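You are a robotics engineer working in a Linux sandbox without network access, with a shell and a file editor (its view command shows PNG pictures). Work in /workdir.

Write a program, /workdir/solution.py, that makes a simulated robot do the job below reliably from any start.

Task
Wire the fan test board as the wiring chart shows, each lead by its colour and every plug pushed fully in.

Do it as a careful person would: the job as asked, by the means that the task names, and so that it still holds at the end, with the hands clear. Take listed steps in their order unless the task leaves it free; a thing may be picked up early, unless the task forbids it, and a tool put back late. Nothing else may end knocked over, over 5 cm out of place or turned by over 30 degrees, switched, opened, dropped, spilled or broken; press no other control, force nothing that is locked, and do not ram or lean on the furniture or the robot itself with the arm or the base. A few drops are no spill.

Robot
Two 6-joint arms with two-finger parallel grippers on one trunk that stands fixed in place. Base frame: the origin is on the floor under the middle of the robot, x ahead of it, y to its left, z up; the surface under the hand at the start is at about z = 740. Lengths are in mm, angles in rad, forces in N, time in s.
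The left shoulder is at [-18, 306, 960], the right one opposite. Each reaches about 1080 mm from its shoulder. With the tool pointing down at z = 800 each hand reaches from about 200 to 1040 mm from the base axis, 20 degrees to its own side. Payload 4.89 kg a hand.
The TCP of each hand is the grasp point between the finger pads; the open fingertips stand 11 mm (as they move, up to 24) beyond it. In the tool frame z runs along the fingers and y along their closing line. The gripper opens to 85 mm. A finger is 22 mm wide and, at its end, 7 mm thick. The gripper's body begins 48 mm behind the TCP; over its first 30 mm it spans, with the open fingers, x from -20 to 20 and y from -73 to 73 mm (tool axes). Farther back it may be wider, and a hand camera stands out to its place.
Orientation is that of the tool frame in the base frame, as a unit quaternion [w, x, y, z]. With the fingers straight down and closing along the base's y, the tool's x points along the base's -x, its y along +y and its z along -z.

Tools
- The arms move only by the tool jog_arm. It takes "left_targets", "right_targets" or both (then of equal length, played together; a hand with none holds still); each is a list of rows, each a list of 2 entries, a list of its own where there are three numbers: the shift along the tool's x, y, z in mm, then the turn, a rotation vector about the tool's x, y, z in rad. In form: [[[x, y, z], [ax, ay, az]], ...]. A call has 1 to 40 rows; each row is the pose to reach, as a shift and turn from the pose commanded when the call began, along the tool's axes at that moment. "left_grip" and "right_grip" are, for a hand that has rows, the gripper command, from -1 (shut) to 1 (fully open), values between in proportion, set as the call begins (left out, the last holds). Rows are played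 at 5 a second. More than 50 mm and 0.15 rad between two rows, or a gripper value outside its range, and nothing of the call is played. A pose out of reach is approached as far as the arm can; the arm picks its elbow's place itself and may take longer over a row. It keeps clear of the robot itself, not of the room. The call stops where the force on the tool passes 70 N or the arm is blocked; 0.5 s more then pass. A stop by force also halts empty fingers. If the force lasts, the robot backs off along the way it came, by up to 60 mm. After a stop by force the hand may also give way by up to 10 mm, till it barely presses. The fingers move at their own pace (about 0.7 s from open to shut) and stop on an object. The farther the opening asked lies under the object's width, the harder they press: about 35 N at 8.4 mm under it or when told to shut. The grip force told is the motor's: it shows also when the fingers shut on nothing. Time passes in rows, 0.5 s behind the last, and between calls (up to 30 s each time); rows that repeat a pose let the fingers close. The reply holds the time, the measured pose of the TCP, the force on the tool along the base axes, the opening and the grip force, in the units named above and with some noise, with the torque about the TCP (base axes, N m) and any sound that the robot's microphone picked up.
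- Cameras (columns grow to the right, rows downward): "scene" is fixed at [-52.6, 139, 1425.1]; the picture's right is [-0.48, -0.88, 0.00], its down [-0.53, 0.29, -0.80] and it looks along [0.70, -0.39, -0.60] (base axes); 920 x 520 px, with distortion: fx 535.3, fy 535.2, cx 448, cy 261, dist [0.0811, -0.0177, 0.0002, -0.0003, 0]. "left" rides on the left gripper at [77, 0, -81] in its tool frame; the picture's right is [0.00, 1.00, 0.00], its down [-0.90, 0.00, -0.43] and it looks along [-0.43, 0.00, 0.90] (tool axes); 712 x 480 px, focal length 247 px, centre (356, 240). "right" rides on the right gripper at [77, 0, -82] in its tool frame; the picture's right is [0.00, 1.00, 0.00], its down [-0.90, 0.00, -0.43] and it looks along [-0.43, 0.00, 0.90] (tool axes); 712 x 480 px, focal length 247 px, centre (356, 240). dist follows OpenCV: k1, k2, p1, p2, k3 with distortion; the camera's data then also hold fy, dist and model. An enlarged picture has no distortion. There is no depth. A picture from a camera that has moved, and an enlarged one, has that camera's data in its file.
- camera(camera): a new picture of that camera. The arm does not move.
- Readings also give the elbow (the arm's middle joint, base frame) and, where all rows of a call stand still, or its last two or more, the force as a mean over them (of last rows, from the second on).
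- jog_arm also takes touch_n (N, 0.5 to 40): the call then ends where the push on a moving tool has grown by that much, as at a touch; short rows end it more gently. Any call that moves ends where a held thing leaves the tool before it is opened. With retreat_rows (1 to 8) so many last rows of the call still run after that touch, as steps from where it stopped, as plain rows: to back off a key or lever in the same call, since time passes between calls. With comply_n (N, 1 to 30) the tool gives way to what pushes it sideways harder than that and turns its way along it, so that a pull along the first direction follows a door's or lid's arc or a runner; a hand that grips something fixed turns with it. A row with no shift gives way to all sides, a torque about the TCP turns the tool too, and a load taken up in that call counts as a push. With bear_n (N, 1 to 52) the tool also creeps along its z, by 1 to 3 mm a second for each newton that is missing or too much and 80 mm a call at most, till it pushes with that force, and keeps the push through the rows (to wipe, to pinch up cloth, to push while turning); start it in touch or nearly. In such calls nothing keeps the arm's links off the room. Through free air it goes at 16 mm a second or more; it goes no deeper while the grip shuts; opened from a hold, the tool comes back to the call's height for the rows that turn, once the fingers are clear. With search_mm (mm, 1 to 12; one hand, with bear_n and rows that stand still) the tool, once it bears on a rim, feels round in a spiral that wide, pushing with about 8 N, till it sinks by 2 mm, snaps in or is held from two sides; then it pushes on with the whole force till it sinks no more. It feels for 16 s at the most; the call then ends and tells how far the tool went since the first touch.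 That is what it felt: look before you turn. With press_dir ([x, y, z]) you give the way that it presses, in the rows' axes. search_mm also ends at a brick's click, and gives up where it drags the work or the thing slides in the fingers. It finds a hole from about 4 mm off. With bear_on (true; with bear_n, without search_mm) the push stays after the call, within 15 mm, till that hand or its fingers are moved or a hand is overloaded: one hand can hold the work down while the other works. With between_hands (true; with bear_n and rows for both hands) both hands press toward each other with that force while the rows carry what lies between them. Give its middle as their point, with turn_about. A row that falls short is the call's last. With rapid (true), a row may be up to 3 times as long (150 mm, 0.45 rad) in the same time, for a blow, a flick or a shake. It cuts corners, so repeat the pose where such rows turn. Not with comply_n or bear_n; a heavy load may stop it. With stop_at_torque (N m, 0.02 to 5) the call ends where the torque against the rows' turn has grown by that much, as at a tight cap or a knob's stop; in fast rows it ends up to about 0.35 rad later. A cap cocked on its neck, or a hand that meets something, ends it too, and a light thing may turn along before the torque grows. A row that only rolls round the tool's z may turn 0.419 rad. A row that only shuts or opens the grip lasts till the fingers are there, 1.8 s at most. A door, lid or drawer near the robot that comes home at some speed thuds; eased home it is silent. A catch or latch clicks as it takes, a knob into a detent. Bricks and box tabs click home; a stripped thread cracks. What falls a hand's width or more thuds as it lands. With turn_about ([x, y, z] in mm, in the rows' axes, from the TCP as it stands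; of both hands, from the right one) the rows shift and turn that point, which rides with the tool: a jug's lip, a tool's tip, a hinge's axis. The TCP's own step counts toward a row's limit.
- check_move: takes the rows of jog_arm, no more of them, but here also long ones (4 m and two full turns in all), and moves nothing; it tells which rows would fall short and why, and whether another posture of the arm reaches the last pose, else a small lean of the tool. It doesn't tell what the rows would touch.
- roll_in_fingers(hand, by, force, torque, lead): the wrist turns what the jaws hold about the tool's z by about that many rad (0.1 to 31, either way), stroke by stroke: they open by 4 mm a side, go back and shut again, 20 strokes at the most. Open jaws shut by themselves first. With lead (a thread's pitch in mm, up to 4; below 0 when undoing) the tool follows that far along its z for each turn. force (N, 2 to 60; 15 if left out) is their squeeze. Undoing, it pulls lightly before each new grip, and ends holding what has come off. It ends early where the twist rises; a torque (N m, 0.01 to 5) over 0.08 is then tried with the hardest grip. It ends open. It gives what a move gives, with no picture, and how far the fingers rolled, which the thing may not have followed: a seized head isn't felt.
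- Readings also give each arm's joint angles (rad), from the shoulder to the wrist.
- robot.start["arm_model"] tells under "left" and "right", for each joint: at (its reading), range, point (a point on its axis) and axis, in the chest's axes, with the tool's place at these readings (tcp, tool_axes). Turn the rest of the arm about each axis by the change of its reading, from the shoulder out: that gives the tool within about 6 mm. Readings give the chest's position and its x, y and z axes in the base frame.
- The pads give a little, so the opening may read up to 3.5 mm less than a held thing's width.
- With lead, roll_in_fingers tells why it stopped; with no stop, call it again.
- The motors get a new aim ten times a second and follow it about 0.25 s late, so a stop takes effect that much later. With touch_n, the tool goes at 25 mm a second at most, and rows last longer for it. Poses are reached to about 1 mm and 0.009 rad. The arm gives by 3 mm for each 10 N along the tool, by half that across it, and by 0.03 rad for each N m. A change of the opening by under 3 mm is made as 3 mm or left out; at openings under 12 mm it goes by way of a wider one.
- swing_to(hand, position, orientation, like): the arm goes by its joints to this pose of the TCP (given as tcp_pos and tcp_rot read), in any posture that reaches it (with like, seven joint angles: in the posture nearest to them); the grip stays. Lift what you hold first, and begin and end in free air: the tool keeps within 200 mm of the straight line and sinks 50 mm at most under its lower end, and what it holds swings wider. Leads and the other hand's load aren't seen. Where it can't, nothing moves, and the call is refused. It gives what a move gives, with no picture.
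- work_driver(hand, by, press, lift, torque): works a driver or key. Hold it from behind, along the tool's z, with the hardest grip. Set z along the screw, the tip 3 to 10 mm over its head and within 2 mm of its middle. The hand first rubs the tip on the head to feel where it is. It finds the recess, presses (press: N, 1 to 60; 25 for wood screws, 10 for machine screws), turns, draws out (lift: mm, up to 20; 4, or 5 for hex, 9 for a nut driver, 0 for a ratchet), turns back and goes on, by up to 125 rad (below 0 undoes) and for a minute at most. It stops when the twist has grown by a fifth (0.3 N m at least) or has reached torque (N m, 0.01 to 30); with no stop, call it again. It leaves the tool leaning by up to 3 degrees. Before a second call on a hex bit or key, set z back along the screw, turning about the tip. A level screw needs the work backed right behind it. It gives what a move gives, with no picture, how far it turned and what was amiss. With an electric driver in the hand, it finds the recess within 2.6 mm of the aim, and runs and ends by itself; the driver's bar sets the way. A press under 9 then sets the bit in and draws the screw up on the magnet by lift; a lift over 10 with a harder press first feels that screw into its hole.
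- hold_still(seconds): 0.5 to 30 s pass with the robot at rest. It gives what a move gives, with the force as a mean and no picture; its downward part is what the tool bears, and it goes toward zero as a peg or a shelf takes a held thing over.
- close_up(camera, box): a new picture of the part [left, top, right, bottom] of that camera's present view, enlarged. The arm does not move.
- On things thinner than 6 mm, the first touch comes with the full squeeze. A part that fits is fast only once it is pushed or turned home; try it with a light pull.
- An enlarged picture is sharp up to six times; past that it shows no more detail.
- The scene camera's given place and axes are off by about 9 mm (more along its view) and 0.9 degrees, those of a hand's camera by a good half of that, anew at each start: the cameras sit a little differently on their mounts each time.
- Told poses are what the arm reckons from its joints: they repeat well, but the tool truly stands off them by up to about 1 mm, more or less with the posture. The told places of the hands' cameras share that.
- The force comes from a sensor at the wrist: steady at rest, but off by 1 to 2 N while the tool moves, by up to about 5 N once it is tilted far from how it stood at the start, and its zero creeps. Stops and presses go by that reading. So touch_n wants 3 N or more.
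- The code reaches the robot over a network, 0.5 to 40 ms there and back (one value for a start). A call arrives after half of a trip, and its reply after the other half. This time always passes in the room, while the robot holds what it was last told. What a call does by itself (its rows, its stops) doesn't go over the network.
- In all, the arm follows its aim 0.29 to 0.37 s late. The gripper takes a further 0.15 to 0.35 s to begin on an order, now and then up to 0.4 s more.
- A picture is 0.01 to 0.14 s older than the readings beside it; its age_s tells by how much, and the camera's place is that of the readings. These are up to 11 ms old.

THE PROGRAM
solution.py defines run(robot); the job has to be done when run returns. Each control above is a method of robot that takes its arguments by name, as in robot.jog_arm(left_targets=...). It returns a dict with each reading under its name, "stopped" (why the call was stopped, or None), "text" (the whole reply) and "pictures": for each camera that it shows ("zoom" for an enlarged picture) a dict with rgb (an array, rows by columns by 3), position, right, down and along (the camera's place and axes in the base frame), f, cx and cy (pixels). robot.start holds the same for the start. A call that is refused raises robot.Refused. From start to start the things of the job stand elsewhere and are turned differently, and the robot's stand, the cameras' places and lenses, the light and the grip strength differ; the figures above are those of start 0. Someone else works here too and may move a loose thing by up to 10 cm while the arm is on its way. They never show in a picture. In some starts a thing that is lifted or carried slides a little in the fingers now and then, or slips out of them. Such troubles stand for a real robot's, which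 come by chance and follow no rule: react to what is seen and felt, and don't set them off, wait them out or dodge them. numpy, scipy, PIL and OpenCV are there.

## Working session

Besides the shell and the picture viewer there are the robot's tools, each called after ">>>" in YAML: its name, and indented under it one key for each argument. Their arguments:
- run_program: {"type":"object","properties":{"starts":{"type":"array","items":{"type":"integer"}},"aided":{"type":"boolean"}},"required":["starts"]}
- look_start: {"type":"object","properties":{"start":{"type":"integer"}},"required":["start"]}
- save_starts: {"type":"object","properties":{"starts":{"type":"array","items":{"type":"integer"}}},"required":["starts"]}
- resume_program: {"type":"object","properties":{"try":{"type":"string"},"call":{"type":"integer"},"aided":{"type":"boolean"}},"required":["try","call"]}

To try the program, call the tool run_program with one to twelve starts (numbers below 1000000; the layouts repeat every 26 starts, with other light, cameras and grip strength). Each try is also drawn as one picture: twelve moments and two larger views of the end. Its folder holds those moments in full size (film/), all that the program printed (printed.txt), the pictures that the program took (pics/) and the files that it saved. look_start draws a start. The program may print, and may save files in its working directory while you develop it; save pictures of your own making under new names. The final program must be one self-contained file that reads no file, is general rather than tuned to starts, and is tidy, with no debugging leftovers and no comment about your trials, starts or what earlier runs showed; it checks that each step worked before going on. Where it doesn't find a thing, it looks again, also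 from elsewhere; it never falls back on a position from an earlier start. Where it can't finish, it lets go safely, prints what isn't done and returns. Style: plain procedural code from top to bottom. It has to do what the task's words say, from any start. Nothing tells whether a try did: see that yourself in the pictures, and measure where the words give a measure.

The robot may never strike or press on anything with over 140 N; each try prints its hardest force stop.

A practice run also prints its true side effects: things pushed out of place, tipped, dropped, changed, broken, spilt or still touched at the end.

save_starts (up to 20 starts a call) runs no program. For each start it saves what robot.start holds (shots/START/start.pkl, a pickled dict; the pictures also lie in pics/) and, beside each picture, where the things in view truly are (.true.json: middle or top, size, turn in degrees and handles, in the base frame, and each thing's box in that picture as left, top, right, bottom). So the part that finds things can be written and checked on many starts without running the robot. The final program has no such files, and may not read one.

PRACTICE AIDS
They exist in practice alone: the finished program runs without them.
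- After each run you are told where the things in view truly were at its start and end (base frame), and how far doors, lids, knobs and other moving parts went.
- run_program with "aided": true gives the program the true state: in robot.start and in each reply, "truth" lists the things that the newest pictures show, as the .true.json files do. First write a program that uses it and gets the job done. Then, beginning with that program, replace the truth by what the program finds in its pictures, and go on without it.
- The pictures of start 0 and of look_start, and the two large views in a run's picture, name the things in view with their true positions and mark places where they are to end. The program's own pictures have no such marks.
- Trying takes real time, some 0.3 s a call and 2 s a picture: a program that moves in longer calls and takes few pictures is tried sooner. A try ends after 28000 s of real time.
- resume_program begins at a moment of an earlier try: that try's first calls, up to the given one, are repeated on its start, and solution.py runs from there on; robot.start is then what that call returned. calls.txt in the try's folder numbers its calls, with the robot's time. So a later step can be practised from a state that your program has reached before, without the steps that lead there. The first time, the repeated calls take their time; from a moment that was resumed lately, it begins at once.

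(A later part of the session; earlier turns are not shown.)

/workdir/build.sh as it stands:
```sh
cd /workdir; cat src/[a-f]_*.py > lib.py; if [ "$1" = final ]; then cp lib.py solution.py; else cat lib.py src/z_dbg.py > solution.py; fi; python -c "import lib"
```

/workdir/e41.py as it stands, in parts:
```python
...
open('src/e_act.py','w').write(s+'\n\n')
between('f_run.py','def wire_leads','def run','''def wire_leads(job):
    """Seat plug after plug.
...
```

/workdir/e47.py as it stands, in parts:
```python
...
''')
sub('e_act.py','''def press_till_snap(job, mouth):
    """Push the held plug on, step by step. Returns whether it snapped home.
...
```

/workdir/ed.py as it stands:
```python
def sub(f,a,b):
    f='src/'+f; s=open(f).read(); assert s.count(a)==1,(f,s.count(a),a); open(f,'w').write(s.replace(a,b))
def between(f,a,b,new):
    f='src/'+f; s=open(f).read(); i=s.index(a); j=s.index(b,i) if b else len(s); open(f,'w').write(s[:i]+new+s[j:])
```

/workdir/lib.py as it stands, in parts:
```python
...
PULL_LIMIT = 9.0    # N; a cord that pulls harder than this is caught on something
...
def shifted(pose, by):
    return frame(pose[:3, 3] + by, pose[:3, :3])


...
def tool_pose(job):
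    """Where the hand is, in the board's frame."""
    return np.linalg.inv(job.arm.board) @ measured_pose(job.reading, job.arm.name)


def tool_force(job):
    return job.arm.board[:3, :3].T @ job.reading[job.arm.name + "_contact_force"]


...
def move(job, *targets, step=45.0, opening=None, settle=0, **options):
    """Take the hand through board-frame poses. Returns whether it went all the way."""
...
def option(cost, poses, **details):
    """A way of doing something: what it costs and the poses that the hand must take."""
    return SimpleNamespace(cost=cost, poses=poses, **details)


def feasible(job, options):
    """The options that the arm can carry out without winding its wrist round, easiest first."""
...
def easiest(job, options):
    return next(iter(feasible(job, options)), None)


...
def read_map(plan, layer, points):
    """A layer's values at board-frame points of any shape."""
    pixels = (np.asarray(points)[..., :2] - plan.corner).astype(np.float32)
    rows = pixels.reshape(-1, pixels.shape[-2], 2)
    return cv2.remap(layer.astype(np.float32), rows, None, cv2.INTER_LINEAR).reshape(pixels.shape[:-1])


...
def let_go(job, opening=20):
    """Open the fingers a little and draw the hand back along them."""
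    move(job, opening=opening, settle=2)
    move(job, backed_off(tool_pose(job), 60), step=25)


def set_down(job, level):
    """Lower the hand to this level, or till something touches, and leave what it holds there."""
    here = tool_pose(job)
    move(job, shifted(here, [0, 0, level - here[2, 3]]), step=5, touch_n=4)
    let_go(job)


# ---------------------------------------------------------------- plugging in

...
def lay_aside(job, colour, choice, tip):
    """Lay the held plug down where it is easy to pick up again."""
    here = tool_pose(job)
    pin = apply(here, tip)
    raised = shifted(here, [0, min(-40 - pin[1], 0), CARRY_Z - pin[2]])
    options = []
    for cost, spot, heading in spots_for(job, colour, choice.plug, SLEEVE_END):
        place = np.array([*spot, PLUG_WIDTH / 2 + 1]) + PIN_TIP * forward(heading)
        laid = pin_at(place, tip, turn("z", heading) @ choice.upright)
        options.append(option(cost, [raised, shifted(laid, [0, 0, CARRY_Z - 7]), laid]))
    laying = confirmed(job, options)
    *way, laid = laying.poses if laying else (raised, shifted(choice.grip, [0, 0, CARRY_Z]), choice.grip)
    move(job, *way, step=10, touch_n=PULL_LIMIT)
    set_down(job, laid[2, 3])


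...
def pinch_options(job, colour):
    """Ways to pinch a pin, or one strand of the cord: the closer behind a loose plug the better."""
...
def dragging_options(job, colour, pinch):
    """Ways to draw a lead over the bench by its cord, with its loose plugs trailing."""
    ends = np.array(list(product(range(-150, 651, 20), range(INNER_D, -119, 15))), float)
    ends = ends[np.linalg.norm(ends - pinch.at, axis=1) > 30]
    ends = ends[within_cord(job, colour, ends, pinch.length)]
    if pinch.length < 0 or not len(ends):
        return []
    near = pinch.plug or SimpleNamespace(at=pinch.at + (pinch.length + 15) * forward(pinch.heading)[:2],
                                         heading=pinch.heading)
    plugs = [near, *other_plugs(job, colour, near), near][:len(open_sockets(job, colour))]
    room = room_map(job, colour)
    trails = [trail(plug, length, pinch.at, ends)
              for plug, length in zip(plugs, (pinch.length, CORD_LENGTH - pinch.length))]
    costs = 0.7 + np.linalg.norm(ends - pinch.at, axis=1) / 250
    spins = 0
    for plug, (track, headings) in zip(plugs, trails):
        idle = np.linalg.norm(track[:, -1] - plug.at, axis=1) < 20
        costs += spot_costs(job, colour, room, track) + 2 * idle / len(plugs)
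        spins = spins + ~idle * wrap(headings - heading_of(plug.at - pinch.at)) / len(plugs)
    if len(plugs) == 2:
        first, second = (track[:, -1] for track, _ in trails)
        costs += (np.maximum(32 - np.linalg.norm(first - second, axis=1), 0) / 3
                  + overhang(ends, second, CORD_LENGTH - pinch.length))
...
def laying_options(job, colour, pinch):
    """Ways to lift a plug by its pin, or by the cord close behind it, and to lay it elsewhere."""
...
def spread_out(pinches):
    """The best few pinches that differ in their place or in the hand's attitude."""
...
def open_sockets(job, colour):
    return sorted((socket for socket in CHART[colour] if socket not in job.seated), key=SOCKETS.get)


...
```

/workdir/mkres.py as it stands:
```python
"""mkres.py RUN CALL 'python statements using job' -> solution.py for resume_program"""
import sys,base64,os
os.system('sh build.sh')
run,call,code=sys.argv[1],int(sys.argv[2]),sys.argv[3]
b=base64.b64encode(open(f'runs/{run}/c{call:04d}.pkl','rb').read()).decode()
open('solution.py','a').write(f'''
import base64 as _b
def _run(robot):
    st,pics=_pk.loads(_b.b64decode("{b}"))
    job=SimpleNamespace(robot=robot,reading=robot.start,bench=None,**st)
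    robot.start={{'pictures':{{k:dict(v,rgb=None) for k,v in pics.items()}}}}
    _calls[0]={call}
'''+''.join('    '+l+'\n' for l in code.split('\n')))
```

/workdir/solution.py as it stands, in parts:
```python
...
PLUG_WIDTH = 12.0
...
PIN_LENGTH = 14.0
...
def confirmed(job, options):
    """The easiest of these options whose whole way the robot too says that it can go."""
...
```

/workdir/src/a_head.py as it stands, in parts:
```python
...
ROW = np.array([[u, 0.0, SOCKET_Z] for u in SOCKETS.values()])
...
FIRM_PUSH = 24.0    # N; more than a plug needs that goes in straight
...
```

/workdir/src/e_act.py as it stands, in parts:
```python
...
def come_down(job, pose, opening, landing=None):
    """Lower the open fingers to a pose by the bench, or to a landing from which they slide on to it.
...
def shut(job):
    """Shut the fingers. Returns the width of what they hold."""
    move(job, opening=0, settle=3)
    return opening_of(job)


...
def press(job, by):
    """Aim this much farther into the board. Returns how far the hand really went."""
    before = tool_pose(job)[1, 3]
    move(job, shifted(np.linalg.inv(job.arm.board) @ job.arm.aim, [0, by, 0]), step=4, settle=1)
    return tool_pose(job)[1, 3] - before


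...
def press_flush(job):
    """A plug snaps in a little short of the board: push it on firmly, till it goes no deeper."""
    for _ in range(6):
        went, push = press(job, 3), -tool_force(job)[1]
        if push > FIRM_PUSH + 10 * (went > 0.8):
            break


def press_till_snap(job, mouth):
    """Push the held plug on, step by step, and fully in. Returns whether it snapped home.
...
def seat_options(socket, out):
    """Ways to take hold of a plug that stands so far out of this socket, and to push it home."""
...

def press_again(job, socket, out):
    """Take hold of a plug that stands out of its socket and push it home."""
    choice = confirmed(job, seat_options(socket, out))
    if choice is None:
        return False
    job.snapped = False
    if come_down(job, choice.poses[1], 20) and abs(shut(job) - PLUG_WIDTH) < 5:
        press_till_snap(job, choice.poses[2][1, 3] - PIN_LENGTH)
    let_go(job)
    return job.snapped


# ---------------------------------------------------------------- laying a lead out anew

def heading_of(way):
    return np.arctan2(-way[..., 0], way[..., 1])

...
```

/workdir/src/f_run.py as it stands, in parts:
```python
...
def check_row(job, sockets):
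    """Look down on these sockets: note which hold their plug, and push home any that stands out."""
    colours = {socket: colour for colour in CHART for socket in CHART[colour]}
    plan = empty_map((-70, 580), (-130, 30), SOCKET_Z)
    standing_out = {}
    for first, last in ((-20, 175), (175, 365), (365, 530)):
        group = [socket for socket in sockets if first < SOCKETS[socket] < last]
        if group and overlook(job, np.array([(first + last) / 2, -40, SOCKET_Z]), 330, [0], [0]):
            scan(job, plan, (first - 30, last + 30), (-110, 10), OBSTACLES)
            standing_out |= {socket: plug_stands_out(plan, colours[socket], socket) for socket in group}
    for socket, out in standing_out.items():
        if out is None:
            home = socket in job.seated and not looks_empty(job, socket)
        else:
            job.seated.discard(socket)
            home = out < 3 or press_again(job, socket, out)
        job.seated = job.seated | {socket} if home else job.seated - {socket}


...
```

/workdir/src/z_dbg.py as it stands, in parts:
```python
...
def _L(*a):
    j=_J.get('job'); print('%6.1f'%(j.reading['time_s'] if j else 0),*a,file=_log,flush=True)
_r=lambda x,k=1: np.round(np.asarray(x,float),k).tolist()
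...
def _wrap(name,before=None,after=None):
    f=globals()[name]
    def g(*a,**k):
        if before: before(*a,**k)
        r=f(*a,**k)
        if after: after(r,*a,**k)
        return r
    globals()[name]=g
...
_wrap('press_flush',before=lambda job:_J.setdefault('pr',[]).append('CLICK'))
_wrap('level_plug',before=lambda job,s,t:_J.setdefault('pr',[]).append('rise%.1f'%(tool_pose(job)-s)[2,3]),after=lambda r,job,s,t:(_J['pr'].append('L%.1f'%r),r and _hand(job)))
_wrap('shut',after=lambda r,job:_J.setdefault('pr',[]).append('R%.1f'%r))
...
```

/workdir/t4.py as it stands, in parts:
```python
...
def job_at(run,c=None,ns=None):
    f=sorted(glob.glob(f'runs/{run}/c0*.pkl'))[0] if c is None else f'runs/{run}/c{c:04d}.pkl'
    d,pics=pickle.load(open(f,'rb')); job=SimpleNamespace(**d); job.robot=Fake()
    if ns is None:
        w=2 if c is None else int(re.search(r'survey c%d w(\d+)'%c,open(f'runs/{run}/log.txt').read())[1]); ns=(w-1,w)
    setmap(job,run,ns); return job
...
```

>>> run_program:
  starts: [97,128,130]

```text
start 97: the program ran to its end; ended at 924 s after 445 calls; force stops 0; side effects: none; picture: runs/047_start97/film.png
truly, at the start (base frame, mm): brown test lead middle [800.0, -97.0, 743.0]; brown test plug middle [830.0, -214.0, 746.0], turned -177.0 degrees; brown test plug middle [782.0, -217.0, 746.0], turned -177.0 degrees; blue test lead middle [445.0, -78.0, 743.0]; blue test plug middle [492.0, -189.0, 746.0], turned -168.0 degrees; blue test plug middle [445.0, -199.0, 746.0], turned -168.0 degrees; white test lead middle [998.0, -177.0, 743.0]; white test plug middle [1071.0, -274.0, 746.0], turned -154.0 degrees; white test plug middle [1027.0, -294.0, 746.0], turned -157.0 degrees; yellow test lead middle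 [700.0, -158.0, 743.0]; yellow test plug middle [747.0, -269.0, 746.0], turned -169.0 degrees; yellow test plug middle [700.0, -279.0, 746.0], turned -169.0 degrees; red test lead middle [911.0, -108.0, 756.0]; red test plug middle [896.0, -222.0, 746.0], turned 47.0 degrees; red test plug middle [871.0, -220.0, 746.0], turned 7.0 degrees; green test lead middle [608.0, -119.0, 743.0]
truly, at the end (base frame, mm): brown test lead middle [795.0, -200.0, 766.0]; brown test plug middle [832.0, -313.0, 792.0], turned -180.0 degrees; brown test plug middle [776.0, -314.0, 792.0], turned -180.0 degrees; blue test lead middle [730.0, -203.0, 775.0]; blue test plug middle [742.0, -314.0, 792.0], turned 0.0 degrees; blue test plug middle [686.0, -314.0, 792.0], turned 180.0 degrees; white test lead middle [759.0, -253.0, 789.0]; white test plug middle [933.0, -313.0, 792.0], turned -179.0 degrees; white test plug middle [584.0, -314.0, 792.0], turned 179.0 degrees; yellow test lead middle [759.0, -224.0, 775.0]; yellow test plug middle [900.0, -314.0, 792.0], turned -179.0 degrees; yellow test plug middle [618.0, -314.0, 792.0], turned 179.0 degrees; red test lead middle [759.0, -207.0, 781.0]; red test plug middle [866.0, -314.0, 792.0], turned -179.0 degrees; red test plug middle [652.0, -314.0, 792.0], turned 180.0 degrees; green test lead middle [487.0, -201.0, 768.0]
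A lead slipped from the fingers.
All 14 plugs are seated.

start 128: the program ran to its end; ended at 951 s after 475 calls; force stops 1, the hardest at 108 N; side effects: none; picture: runs/047_start128/film.png
truly, at the start (base frame, mm): brown test lead middle [751.0, -1.0, 744.0]; brown test plug middle [781.0, -118.0, 746.0], turned -176.0 degrees; brown test plug middle [733.0, -122.0, 746.0], turned -179.0 degrees; blue test lead middle [492.0, -17.0, 743.0]; blue test plug middle [520.0, -135.0, 746.0], turned -178.0 degrees; blue test plug middle [472.0, -136.0, 746.0], turned -178.0 degrees; white test lead middle [936.0, -27.0, 743.0]; white test plug middle [1012.0, -121.0, 746.0], turned -152.0 degrees; white test plug middle [970.0, -143.0, 746.0], turned -152.0 degrees; yellow test lead middle [741.0, -58.0, 745.0]; yellow test plug middle [757.0, -188.0, 746.0], turned -178.0 degrees; yellow test plug middle [720.0, -161.0, 746.0], turned -174.0 degrees; red test lead middle [812.0, -54.0, 743.0]; red test plug middle [885.0, -149.0, 746.0], turned -153.0 degrees; red test plug middle [843.0, -171.0, 746.0], turned -154.0 degrees; green test lead middle [656.0, -99.0, 743.0]
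truly, at the end (base frame, mm): brown test lead middle [785.0, -151.0, 768.0]; brown test plug middle [832.0, -262.0, 792.0], turned -180.0 degrees; brown test plug middle [776.0, -263.0, 792.0], turned 180.0 degrees; blue test lead middle [714.0, -148.0, 768.0]; blue test plug middle [742.0, -263.0, 792.0], turned -180.0 degrees; blue test plug middle [686.0, -263.0, 792.0], turned 180.0 degrees; white test lead middle [759.0, -206.0, 791.0]; white test plug middle [934.0, -263.0, 792.0], turned -179.0 degrees; white test plug middle [584.0, -263.0, 792.0], turned 179.0 degrees; yellow test lead middle [759.0, -174.0, 775.0]; yellow test plug middle [900.0, -263.0, 792.0], turned -179.0 degrees; yellow test plug middle [618.0, -263.0, 792.0], turned 179.0 degrees; red test lead middle [759.0, -159.0, 774.0]; red test plug middle [866.0, -263.0, 792.0], turned -180.0 degrees; red test plug middle [652.0, -263.0, 792.0], turned 180.0 degrees; green test lead middle [487.0, -150.0, 771.0]
All 14 plugs are seated.

start 130: the program ran to its end; ended at 838 s after 418 calls; force stops 0; side effects: none; picture: runs/047_start130/film.png
truly, at the start (base frame, mm): brown test lead middle [706.0, -64.0, 744.0]; brown test plug middle [679.0, -181.0, 746.0], turned 155.0 degrees; brown test plug middle [620.0, -154.0, 746.0], turned 144.0 degrees; blue test lead middle [437.0, -94.0, 743.0]; blue test plug middle [471.0, -210.0, 746.0], turned -175.0 degrees; blue test plug middle [423.0, -215.0, 746.0], turned -175.0 degrees; white test lead middle [894.0, -167.0, 743.0]; white test plug middle [938.0, -279.0, 746.0], turned -170.0 degrees; white test plug middle [891.0, -287.0, 746.0], turned -170.0 degrees; yellow test lead middle [687.0, -136.0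, 744.0]; yellow test plug middle [686.0, -258.0, 746.0], turned 170.0 degrees; yellow test plug middle [635.0, -244.0, 746.0], turned 165.0 degrees; red test lead middle [754.0, -175.0, 743.0]; red test plug middle [800.0, -276.0, 746.0], turned -151.0 degrees; red test plug middle [758.0, -299.0, 746.0], turned -152.0 degrees; green test lead middle [619.0, -180.0, 743.0]
truly, at the end (base frame, mm): brown test lead middle [739.0, -253.0, 761.0]; brown test plug middle [782.0, -363.0, 792.0], turned -180.0 degrees; brown test plug middle [726.0, -364.0, 792.0], turned 180.0 degrees; blue test lead middle [639.0, -253.0, 768.0]; blue test plug middle [692.0, -364.0, 792.0], turned -179.0 degrees; blue test plug middle [636.0, -364.0, 792.0], turned -180.0 degrees; white test lead middle [709.0, -305.0, 790.0]; white test plug middle [883.0, -363.0, 792.0], turned -179.0 degrees; white test plug middle [534.0, -363.0, 792.0], turned 179.0 degrees; yellow test lead middle [707.0, -277.0, 770.0]; yellow test plug middle [850.0, -363.0, 792.0], turned -179.0 degrees; yellow test plug middle [568.0, -364.0, 792.0], turned 180.0 degrees; red test lead middle [718.0, -264.0, 770.0]; red test plug middle [816.0, -363.0, 792.0], turned -179.0 degrees; red test plug middle [602.0, -363.0, 792.0], turned 179.0 degrees; green test lead middle [437.0, -250.0, 771.0]
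All 14 plugs are seated.
```

```bash
cd /workdir; grep -h ROW runs/047*/log.txt; grep -h "push True" runs/047*/log.txt | sed -E 's/.*(\S+ CLICK.*) delta.*/\1/' | sed -E 's/.*CLICK//' | awk '{printf "%s |", $0} END{print ""}' | cut -c1-1500; echo; grep -n -i -E "passed|70 N|overload|too (high|great)|backed" runs/047_start128/log.txt | cut -c1-330; for f in $(grep -l -i -E "backed|70 N" runs/0[2-4]*/log.txt); do echo $f; done
```

```text
 947.4 ROW w 76 [-0.1, 0.6, 0.8, 0.8, 0.4, -1.0, -0.6, -0.6, -0.0, 0.5, -1.2, -1.0, -0.8, -1.1]
 834.0 ROW w 59 [0.5, 0.8, 0.5, -0.0, -0.1, -1.2, -0.9, -0.6, -0.1, -0.4, -1.2, -0.9, -0.6, -1.3]
 919.7 ROW w 66 [-0.3, -0.4, -0.3, -0.7, -0.9, -1.0, -0.3, -0.1, -0.1, -0.3, -0.1, 0.2, 0.6, -0.1]
 14.1/28 | 13.4/21 16.5/22 18.7/23 21.0/26 23.7/26 26.7/27 | 14.2/26 | 14.5/28 | 15.1/24 | 15.4/26 | 14.4/19 14.5/28 | 14.9/25 | 14.3/15 14.4/22 14.5/29 | 11.9/25 12.4/32 | 15.8/26 | 16.1/29 | 18.7/26 | 15.5/30 | 16.0/29 | 14.4/27 | 13.4/21 14.0/26 | 14.2/14 14.3/22 14.4/27 | 14.1/30 | 14.7/27 | 13.6/18 13.7/25 | 15.8/33 20.6/25 20.7/35 | 15.2/34 | 15.6/22 16.2/33 | 13.4/24 13.6/32 | 16.2/22 16.4/29 | 12.6/23 15.1/24 18.0/24 20.7/24 20.7/31 | 14.5/29 | 13.7/23 14.3/29 | 14.6/21 14.7/28 | 14.4/14 14.5/21 14.8/28 | 15.0/19 15.2/26 | 15.0/24 | 14.6/20 14.7/27 | 15.1/20 15.2/28 | 14.7/25 15.2/33 | 14.6/17 14.6/25 | 14.2/26 | 14.2/23 14.3/32 | 14.7/25 | 14.9/15 15.0/21 15.1/28 | 13.6/18 13.7/28 | 12.5/27 |

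143: 605.9    mv STOP {'opening': 22} at [181.7, -153.8, 192.8] to [250.9, -157.6, 317.9] F [-4.6, 11.5, -11.3] op 20.9 stops so far: 1, the hardest at 108 N | stopped in row 6 (right hand): the force on the tool passed its limit at 108 N (the readings are from after the stop); the commanded pose is now the measured one
runs/039_start75/log.txt
```

```bash
cd /workdir && grep -h "mv STOP" runs/047_start128/log.txt runs/039_start75/log.txt | grep -v -E "as much as was asked|sank" | cut -c1-380
```

```text
 605.9    mv STOP {'opening': 22} at [181.7, -153.8, 192.8] to [250.9, -157.6, 317.9] F [-4.6, 11.5, -11.3] op 20.9 stops so far: 1, the hardest at 108 N | stopped in row 6 (right hand): the force on the tool passed its limit at 108 N (the readings are from after the stop); the commanded pose is now the measured one
  86.3    mv STOP {'opening': 24} at [74.2, -121.5, 33.1] to  F [0.7, 1.0, 0.5] op 24.5 stops so far: 1, the hardest at 70 N | stopped in row 1 (right hand): the force on the tool passed its limit at 70 N (the readings are from after the stop); the commanded pose is now the measured one
```

```bash
cd /workdir && python lg.py 047_start128 520 680 full | cut -c1-260
```

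```text
 524.3 mv ok touch_n: 9.0 at [71.3, -47.7, 73.5] to [71.2, -47.3, 73.4] F [1.4, -0.4, 0.6] op 12.2
 526.2 mv STOP touch_n: 4 at [71.4, -34.3, 72.9] to [71.3, -21.7, 73.5] F [0.9, 1.5, 0.6] op 12.2 TOUCH
 532.6 push True h 11 8.8/8 10.1/14 11.7/20 15.7/20 CLICK 15.8/26 delta [0.0, 15.8, 0.6] F [-1.0, -26.0, -2.0]
 535.5 SEATED SWITCH 3
 537.8 survey c267 w39
 541.7 closer [137.0, -162.0] w 40
 544.6 closer [68.0, -90.0] w 41
 547.7 closer [282.0, -90.0] w 42
 547.7 SEAT red [(94 -104 h40 s0.77)]
 551.2 closer [110.0, -123.0] w 43
 554.2 survey c283 w45
 557.9 closer [138.0, -163.0] w 46
 560.9 closer [68.0, -90.0] w 47
 564.0 closer [282.0, -90.0] w 48
 564.0 SEAT red [(94 -105 h40 s0.77)]
 567.5 closer [110.0, -123.0] w 49
 570.6 survey c299 w51
 574.2 closer [138.0, -163.0] w 52
 577.2 closer [68.0, -90.0] w 53
 580.3 closer [282.0, -90.0] w 54
 580.3 LAY red [(94 -104 h40 s0.77)]
 584.2 closer [102.0, -165.0] w 55
 584.2 lay drag [138.0, -169.0] to [130.0, -231.0] cost 4.32
 592.0 mv STOP touch_n: 3.5 at [137.8, -169.4, 24.4] to [138.4, -168.6, 23.8] F [0.6, 0.1, 0.9] op 17.9 TOUCH
 594.7 mv ok opening: 0 at [138.5, -168.8, 25.6] to F [0.9, 0.4, 0.3] op 2.3
 598.1 mv STOP touch_n: 9.0 at [132.6, -204.5, 48.2] to [129.8, -231.4, 31.8] F [0.2, 4.8, 0.5] op 2.3 TOUCH
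 599.6 mv STOP touch_n: 4 at [133.4, -202.9, 36.8] to [132.6, -204.5, 28.8] F [0.7, 5.1, 1.0] op 2.3 TOUCH
 605.9 mv STOP opening: 22 at [181.7, -153.8, 192.8] to [250.9, -157.6, 317.9] F [-4.6, 11.5, -11.3] op 20.9 stops so far: 1, the hardest at 108 N | the force on the tool passed its limit at 108 N (the readings are from after the stop)
 605.9 landed [(164 -91 h-33 s0.90)]
 605.9 survey c324 w57
 605.9 SEAT red [(164 -91 h-33 s0.90)]
 611.1 closer [150.0, -112.0] w 58
 611.1 plug_in (164 -93 h-34 s0.77) MOTOR HIGH tilt 0.22 roll -0.00 op 18 slide 38 wd 53 cost 2.77
 618.8 mv STOP touch_n: 3.5 at [137.9, -127.2, 31.6] to [139.2, -128.2, 26.6] F [-0.0, 1.1, 2.2] op 17.9 stops so far: 1, the hardest at 108 N | TOUCH
 622.1 FAILED MOTOR HIGH
 622.1 OVER red [(164 -93 h-34 s0.77)]
 622.1 lay hoist [371.0, -220.0, 503.0] to [-14.0, -220.0] cost 6.53
 631.5 mv ok touch_n: 3.5 at [68.4, -25.6, 73.3] to [68.0, -25.3, 73.1] F [1.2, 0.2, 0.8] op 20.9 stops so far: 1, the hardest at 108 N
 633.4 mv ok opening: 0 at [68.4, -25.7, 73.4] to F [1.2, -0.3, 1.2] op 12.5 stops so far: 1, the hardest at 108 N
```

```bash
cd /workdir && python - <<'EOF'
import cv2,numpy as np
ims=[cv2.resize(cv2.imread(f'runs/047_start128/w{n:03d}.jpg'),(640,432)) for n in (55,56,57,58)]
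cv2.imwrite('v/w.png',np.vstack([np.hstack(ims[:2]),np.hstack(ims[2:])]))
EOF
python lg.py 047_start128 622 960 | sed -E 's/ c[0-9]+ w[0-9]+//; s/ok h [0-9]+ .*/ok/; s/ s0\.[0-9]+//g' | cut -c1-200; sed -n '318,326p' runs/047_start128/calls.txt | tr '\n' ';'
```

```text
 622.1 FAILED MOTOR HIGH
 622.1 OVER red [(164 -93 h-34)] | lay hoist [371.0, -220.0, 503.0] to [-14.0, -220.0] cost 6.53 | landed [(364 -193 h-68), (-29 -221 h95)]
 697.5 SEAT red n2 | (364 -193 h-68) MOTOR HIGH flip cost 0.31 | ok
 750.1 SEAT red n1 | (-27 -220 h94) SWITCH 3 roll 0.15 slide 0 wd 16 cost 0.33 | ok
 809.9 SEAT white n2 | (-35 -134 h27) MOTOR LOW lean 0.25 cost 0.73
 836.0 ASIDE | lay aside [313.0, -178.0] to [313.0, -178.0] cost 1.96
 857.9 MOVED MOTOR LOW | landed [(5 -170 h64), (318 -171 h-47)]
 862.3 SEAT white n2 | (318 -170 h-48) MOTOR LOW cost 0.00 | ok
 903.2 SEAT white n1 | (63 -173 h72) SWITCH 1 tilt 0.22 roll 0.15 cost 0.29 | ok
 947.4 ROW w 76 [-0.1, 0.6, 0.8, 0.8, 0.4, -1.0, -0.6, -0.6, -0.0, 0.5, -1.2, -1.0, -0.8, -1.1]
 951.3 END cpu 153
318 592.0 s jog_arm;319 592.8 s jog_arm;320 594.7 s jog_arm;321 598.1 s jog_arm;322 599.6 s jog_arm;323 602.2 s jog_arm;324 603.4 s jog_arm;325 603.5 s check_move;326 605.9 s jog_arm;
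```

View /workdir/v/w.png

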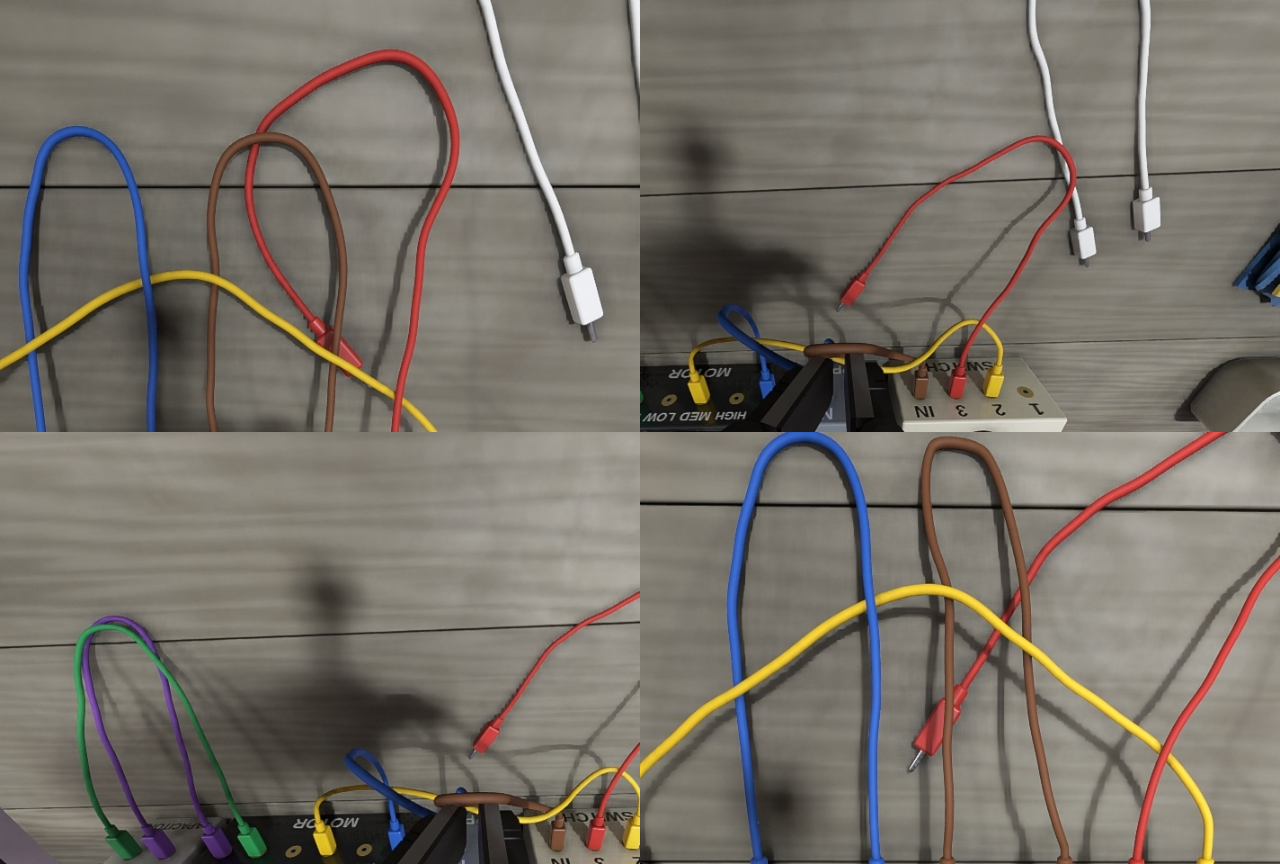

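```bash
cd /workdir && python - <<'EOF'
import re,glob,numpy as np
un=[];st=[]
for f in glob.glob('runs/03*/log.txt')+glob.glob('runs/04*/log.txt'):
    for l in open(f):
        m=re.search(r"mv (ok|STOP) \{'touch_n': 9.0\}.* F \[(\S+), (\S+), (\S+)\]",l)
        if m: (un if m[1]=='ok' else st).append(np.hypot(float(m[2]),float(m[3])))
print('ended freely: n',len(un),'sideways force pct 50/90/99',np.percentile(un,[50,90,99]).round(1)); print('stopped',np.sort(st).round(1))
EOF
cat > e48.py <<'EOF'
from ed import *
between('e_act.py','def set_down','# ---------------------------------------------------------------- plugging in','''def haul(job, *poses):
    """Go slowly through these poses, or give way to a cord that holds the hand back. Returns which."""
    if move(job, *poses, step=10, touch_n=PULL_LIMIT):
        return True
    pull = tool_force(job) * [1, 1, 0]
    if np.linalg.norm(pull) > 3.5:
        move(job, shifted(tool_pose(job), 35 * pull / np.linalg.norm(pull)), step=10, touch_n=14)
    return False


def set_down(job, way, level):
    """Take what the hand holds along this way, lower it to this level and leave it there.

    The hand then rises slowly, since a loop of cord may be slung round its fingers.
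    """
    haul(job, *way)
    here = tool_pose(job)
    move(job, shifted(here, [0, 0, level - here[2, 3]]), step=5, touch_n=4)
    let_go(job)
    for _ in range(3):
        here = tool_pose(job)
        rise = easiest(job, [option(abs(du) / 200 - z / 100, [shifted(here, [du, 0, z - here[2, 3]])])
                             for du, z in product((0, 70, -70, 140, -140), (260, 220, 180))])
        if rise is None or haul(job, *rise.poses):
            break


''')
sub('e_act.py','''"""Go slowly through these poses, or give way to a cord that holds the hand back. Returns which."""''','''"""Go slowly through these poses, giving way if a cord pulls. Returns whether it went all the way."""''')
sub('e_act.py','''    move(job, *way, step=10, touch_n=PULL_LIMIT)
    set_down(job, laid[2, 3])
''','''    set_down(job, way, laid[2, 3])
''')
sub('e_act.py','''        move(job, *way, step=10, touch_n=PULL_LIMIT)
        set_down(job, grip[2, 3] + 5)
''','''        set_down(job, way, grip[2, 3] + 5)
''')
sub('e_act.py','''        move(job, *way, step=10, touch_n=PULL_LIMIT)
        set_down(job, way[-1][2, 3])
''','''        set_down(job, way, way[-1][2, 3])
''')
sub('e_act.py','''    """Ways to draw a lead over the bench by its cord, with its loose plugs trailing."""
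''','''    """Ways to draw a lead by its cord, with its loose plugs trailing and the fingers off the wired cords."""
''')
sub('e_act.py','''    costs = 0.7 + np.linalg.norm(ends - pinch.at, axis=1) / 250
''','''    wired = np.max([mask * (not open_sockets(job, name)) for name, mask in job.bench.masks.items()], 0)
    crossing = read_map(job.bench, wired, np.linspace(pinch.at, ends, 200, axis=1)).max(1)
    costs = 0.7 + np.linalg.norm(ends - pinch.at, axis=1) / 250 + 3 * crossing
''')
sub('z_dbg.py',"_wrap('level_plug'","_wrap('haul',after=lambda r,job,*p:r or _L('  HELD',_r(tool_pose(job)[:3,3],0),'F',_r(tool_force(job))))\n_wrap('level_plug'")
EOF
python e48.py && sh build.sh && awk 'length>109{print FILENAME": "FNR": "length}' lib.py; grep -n "set_down" lib.py; cat > t48.py <<'EOF'
from t4 import *
job=job_at('047_start128',299,(50,51,52,53,54,55)); c='red'; o=[]
for p in spread_out(feasible(job,pinch_options(job,c))): o+=laying_options(job,c,p)+dragging_options(job,c,p); print('pinch',np.round(p.at),p.length,round(p.cost,2))
for r in feasible(job,o)[:40:10]: print(len(r.poses),np.round(r.poses[1][:2,3]),np.round(r.poses[-1][:2,3]),round(r.cost,2))
EOF
python t48.py
```

```text
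ended freely: n 392 sideways force pct 50/90/99 [1.1 2.  2.7]
stopped [0.5 0.8 1.6 1.6 1.7 1.9 2.3 2.6 4.7 4.8 6.6 9.8]
1033:def set_down(job, way, level):
1235:    set_down(job, way, laid[2, 3])
1561:        set_down(job, way, grip[2, 3] + 5)
1600:        set_down(job, way, way[-1][2, 3])
pinch [ 138. -168.] 55.0 0.96
pinch [ 138. -168.] 55.0 0.96
pinch [ 110. -225.] 125.0 1.49
pinch [ 138. -168.] 55.0 1.53
pinch [ 138. -168.] 55.0 1.53
pinch [  81. -236.] 155.0 1.79
5 [  83. -236.] [ -29. -155.] 5.1
5 [ 111. -225.] [ 151. -215.] 5.87
5 [ 111. -225.] [  71. -200.] 5.89
5 [ 111. -225.] [  51. -200.] 5.96
```

```bash
cd /workdir && python mkres.py 047_start128 299 "survey(job)
look_for(job, 'red')
lay_out(job, 'red')
survey(job)
park(job)" && sed -i 's/+ 3 \* crossing/+ 0 * crossing/' solution.py && python -m py_compile solution.py && echo ok
```

```text
ok
```

>>> resume_program:
  try: "047_start128"
  call: 299

```text
start 128: the program ran to its end; ended at 619 s after 32 calls; force stops 0; side effects: none; picture: runs/048_start128/film.png
truly, at the start (base frame, mm): brown test lead middle [751.0, -1.0, 744.0]; brown test plug middle [781.0, -118.0, 746.0], turned -176.0 degrees; brown test plug middle [733.0, -122.0, 746.0], turned -179.0 degrees; blue test lead middle [492.0, -17.0, 743.0]; blue test plug middle [520.0, -135.0, 746.0], turned -178.0 degrees; blue test plug middle [472.0, -136.0, 746.0], turned -178.0 degrees; white test lead middle [936.0, -27.0, 743.0]; white test plug middle [1012.0, -121.0, 746.0], turned -152.0 degrees; white test plug middle [970.0, -143.0, 746.0], turned -152.0 degrees; yellow test lead middle [741.0, -58.0, 745.0]; yellow test plug middle [757.0, -188.0, 746.0], turned -178.0 degrees; yellow test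 plug middle [720.0, -161.0, 746.0], turned -174.0 degrees; red test lead middle [812.0, -54.0, 743.0]; red test plug middle [885.0, -149.0, 746.0], turned -153.0 degrees; red test plug middle [843.0, -171.0, 746.0], turned -154.0 degrees; green test lead middle [656.0, -99.0, 743.0]
truly, at the end (base frame, mm): brown test lead middle [798.0, -148.0, 767.0]; brown test plug middle [832.0, -263.0, 792.0], turned -180.0 degrees; brown test plug middle [776.0, -263.0, 792.0], turned 180.0 degrees; blue test lead middle [715.0, -148.0, 768.0]; blue test plug middle [742.0, -263.0, 792.0], turned -180.0 degrees; blue test plug middle [686.0, -263.0, 792.0], turned -180.0 degrees; white test lead middle [936.0, -27.0, 743.0]; white test plug middle [1012.0, -121.0, 746.0], turned -152.0 degrees; white test plug middle [970.0, -143.0, 746.0], turned -152.0 degrees; yellow test lead middle [759.0, -173.0, 777.0]; yellow test plug middle [900.0, -263.0, 792.0], turned -179.0 degrees; yellow test plug middle [618.0, -263.0, 792.0], turned 179.0 degrees; red test lead middle [846.0, -116.0, 758.0]; red test plug middle [866.0, -263.0, 792.0], turned -180.0 degrees; red test plug middle [800.0, -186.0, 746.0], turned -165.0 degrees; green test lead middle [487.0, -150.0, 771.0]
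```

```bash
cd /workdir; python lg.py 048_start128 0 9999 full | cut -c1-200
```

```text
 569.7 survey c299 w2
 573.5 closer [138.0, -163.0] w 3
 576.5 closer [68.0, -90.0] w 4
 579.8 closer [282.0, -90.0] w 5
 579.8 LAY red [(93 -104 h40 s0.77)]
 583.9 closer [102.0, -165.0] w 6
 583.9 lay drag [138.0, -168.0] to [150.0, -231.0] cost 4.76
 591.7 mv STOP touch_n: 3.5 at [138.7, -167.8, 24.6] to [138.1, -168.2, 23.8] F [0.6, 0.5, 1.2] op 17.9 TOUCH
 594.3 mv ok opening: 0 at [138.6, -167.7, 25.7] to F [0.2, 0.4, 0.7] op 2.3
 597.8 mv STOP touch_n: 9.0 at [145.5, -202.9, 46.8] to [150.2, -231.4, 31.8] F [0.4, 4.7, 1.0] op 2.3 TOUCH
 599.8 mv ok touch_n: 14 at [147.9, -169.7, 47.3] to [148.4, -168.0, 46.8] F [0.8, -0.2, 0.3] op 2.3
 599.8 HELD [148.0, -170.0, 47.0] F [0.8, -0.2, 0.3]
 601.2 mv ok touch_n: 4 at [147.9, -169.7, 28.5] to [147.9, -169.7, 28.8] F [0.6, 0.1, 0.7] op 2.3
 611.6 mv ok touch_n: 9.0 at [150.0, -174.9, 260.4] to [149.5, -175.2, 260.0] F [0.9, 0.3, -0.6] op 20.5
 613.1 landed [(134 -92 h14 s0.94)]
 613.1 survey c326 w8
 618.9 END cpu 13
```

```bash
cd /workdir && python - <<'EOF'
import re,glob,numpy as np
v=[];none=0
for f in glob.glob('runs/0[234]*/log.txt'):
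    for l in open(f):
        if ' ROW w' in l:
            r=eval(l[l.index('['):]) if '[' in l else []
            if len(r)==14: v+=[x for x in r if x is not None]; none+=r.count(None)
v=np.array(v); print(len(v),none,np.percentile(v,[1,50,90,99]).round(1),np.sort(v)[-14:])
EOF
cat > e49.py <<'EOF'
from ed import *
between('e_act.py','def press_flush','def press_till_snap','''def press_flush(job):
    """Push a plug that has snapped in the last mm or two, till it goes no deeper or the fingers slide."""
    deepest = tool_pose(job)[1, 3] + 5
    for _ in range(6):
        yielding = press(job, 3) > 0.8
        if -tool_force(job)[1] > FIRM_PUSH + 10 * yielding or tool_pose(job)[1, 3] > deepest:
            break


''')
EOF
python e49.py
```

```text
876 6 [-2.1 -0.3  0.6  1.4] [1.3 1.4 1.4 1.4 1.4 1.4 1.4 1.4 1.4 1.5 1.5 1.7 1.8 1.9]
```

```bash
cd /workdir && cat > e50.py <<'EOF'
from ed import *
between('e_act.py','def press_again','# ---------------------------------------------------------------- laying a lead','''def press_again(job, socket, out):
    """Take hold of a plug that stands out of its socket and push it home.

    One that is all but in has snapped already, and needs only the last firm push.
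    """
    choice = confirmed(job, seat_options(socket, out))
    if choice is None:
        return False
    held = come_down(job, choice.poses[1], 20) and abs(shut(job) - PLUG_WIDTH) < 5
    job.snapped = out < 3
    home = held and press_till_snap(job, choice.poses[2][1, 3] - PIN_LENGTH)
    let_go(job)
    return home


''')
sub('f_run.py','home = out < 3 or press_again','home = out < 2 or press_again')
sub('z_dbg.py',"_wrap('level_plug'","_wrap('press_again',before=lambda job,s,o:_J.update(pr=[]),after=lambda r,job,s,o:_L('AGAIN',s,round(float(o),1),r,_J['pr']))\n_wrap('level_plug'")
EOF
python e50.py && c=$(ls runs/047_start130/c0*.pkl | tail -1 | sed -E 's/.*c0*([0-9]+).pkl/\1/') && echo $c && python mkres.py 047_start130 $c "wire_leads(job)
check_row(job, SOCKETS)
park(job)
print(len(job.seated))" && sed -i 's/home = out < 2 or/home = out < -0.3 or/' solution.py && python -m py_compile solution.py && echo ok
```

```text
386
ok
```

>>> resume_program:
  try: "047_start130"
  call: 386

```text
start 130: the program ran to its end; ended at 913 s after 85 calls; force stops 0; side effects: none; picture: runs/049_start130/film.png
truly, at the start (base frame, mm): brown test lead middle [706.0, -64.0, 744.0]; brown test plug middle [679.0, -181.0, 746.0], turned 155.0 degrees; brown test plug middle [620.0, -154.0, 746.0], turned 144.0 degrees; blue test lead middle [437.0, -94.0, 743.0]; blue test plug middle [471.0, -210.0, 746.0], turned -175.0 degrees; blue test plug middle [423.0, -215.0, 746.0], turned -175.0 degrees; white test lead middle [894.0, -167.0, 743.0]; white test plug middle [938.0, -279.0, 746.0], turned -170.0 degrees; white test plug middle [891.0, -287.0, 746.0], turned -170.0 degrees; yellow test lead middle [687.0, -136.0, 744.0]; yellow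 test plug middle [686.0, -258.0, 746.0], turned 170.0 degrees; yellow test plug middle [635.0, -244.0, 746.0], turned 165.0 degrees; red test lead middle [754.0, -175.0, 743.0]; red test plug middle [800.0, -276.0, 746.0], turned -151.0 degrees; red test plug middle [758.0, -299.0, 746.0], turned -152.0 degrees; green test lead middle [619.0, -180.0, 743.0]
truly, at the end (base frame, mm): brown test lead middle [739.0, -253.0, 761.0]; brown test plug middle [782.0, -363.0, 792.0], turned -180.0 degrees; brown test plug middle [726.0, -364.0, 792.0], turned 180.0 degrees; blue test lead middle [639.0, -252.0, 768.0]; blue test plug middle [692.0, -364.0, 792.0], turned -179.0 degrees; blue test plug middle [636.0, -364.0, 792.0], turned -180.0 degrees; white test lead middle [708.0, -306.0, 790.0]; white test plug middle [883.0, -363.0, 792.0], turned -178.0 degrees; white test plug middle [534.0, -364.0, 792.0], turned 180.0 degrees; yellow test lead middle [707.0, -277.0, 771.0]; yellow test plug middle [850.0, -364.0, 792.0], turned -179.0 degrees; yellow test plug middle [568.0, -364.0, 792.0], turned 180.0 degrees; red test lead middle [719.0, -264.0, 770.0]; red test plug middle [816.0, -364.0, 792.0], turned -179.0 degrees; red test plug middle [602.0, -364.0, 792.0], turned 180.0 degrees; green test lead middle [437.0, -250.0, 771.0]
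14
```

```bash
cd /workdir && grep -E "AGAIN|ROW|leant|blocked|Traceback" runs/049_start130/log.txt | cut -c1-170; sh build.sh final; awk 'length>109{print FILENAME": "FNR": "length}' solution.py; python unused.py | tail -3; diff old/solution_044.py solution.py | grep -c '^[<>]'; grep -n "out < \|crossing" solution.py; cp solution.py old/solution_050.py; rm -rf old/src_050; cp -r src old/src_050; md5sum solution.py
```

```text
 851.5 AGAIN SWITCH 2 0.5 True ['R12.4', 'CLICK', '12.3/6', '12.5/13', '12.6/20', '12.8/26']
 865.8 AGAIN SWITCH 3 0.1 True ['R12.0', 'CLICK', '13.2/7', '13.5/12', '13.6/19', '13.7/27']
 880.9 AGAIN MOTOR HIGH 0.1 True ['R12.0', 'CLICK', '13.9/6', '14.2/16', '14.2/23', '14.4/32']
 894.0 AGAIN MOTOR MED 0.1 True ['R12.0', 'CLICK', '12.3/9', '12.4/19', '12.3/26']
 907.2 AGAIN MOTOR LOW 0.0 True ['R12.0', 'CLICK', '13.4/7', '13.7/18', '13.8/25']
 907.2 ROW w 6 [-0.8, 0.5, 0.1, -0.5, -0.7, -0.8, -0.6, 0.1, 0.1, 0.0, -1.5, -1.0, -0.8, -1.2]
unused run
70
1290:    job.snapped = out < 3
1460:    crossing = read_map(job.bench, wired, np.linspace(pinch.at, ends, 200, axis=1)).max(1)
1461:    costs = 0.7 + np.linalg.norm(ends - pinch.at, axis=1) / 250 + 3 * crossing
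1636:            home = out < 2 or press_again(job, socket, out)
89400f130b0e00c6c98c587aae14ff57  solution.py
```

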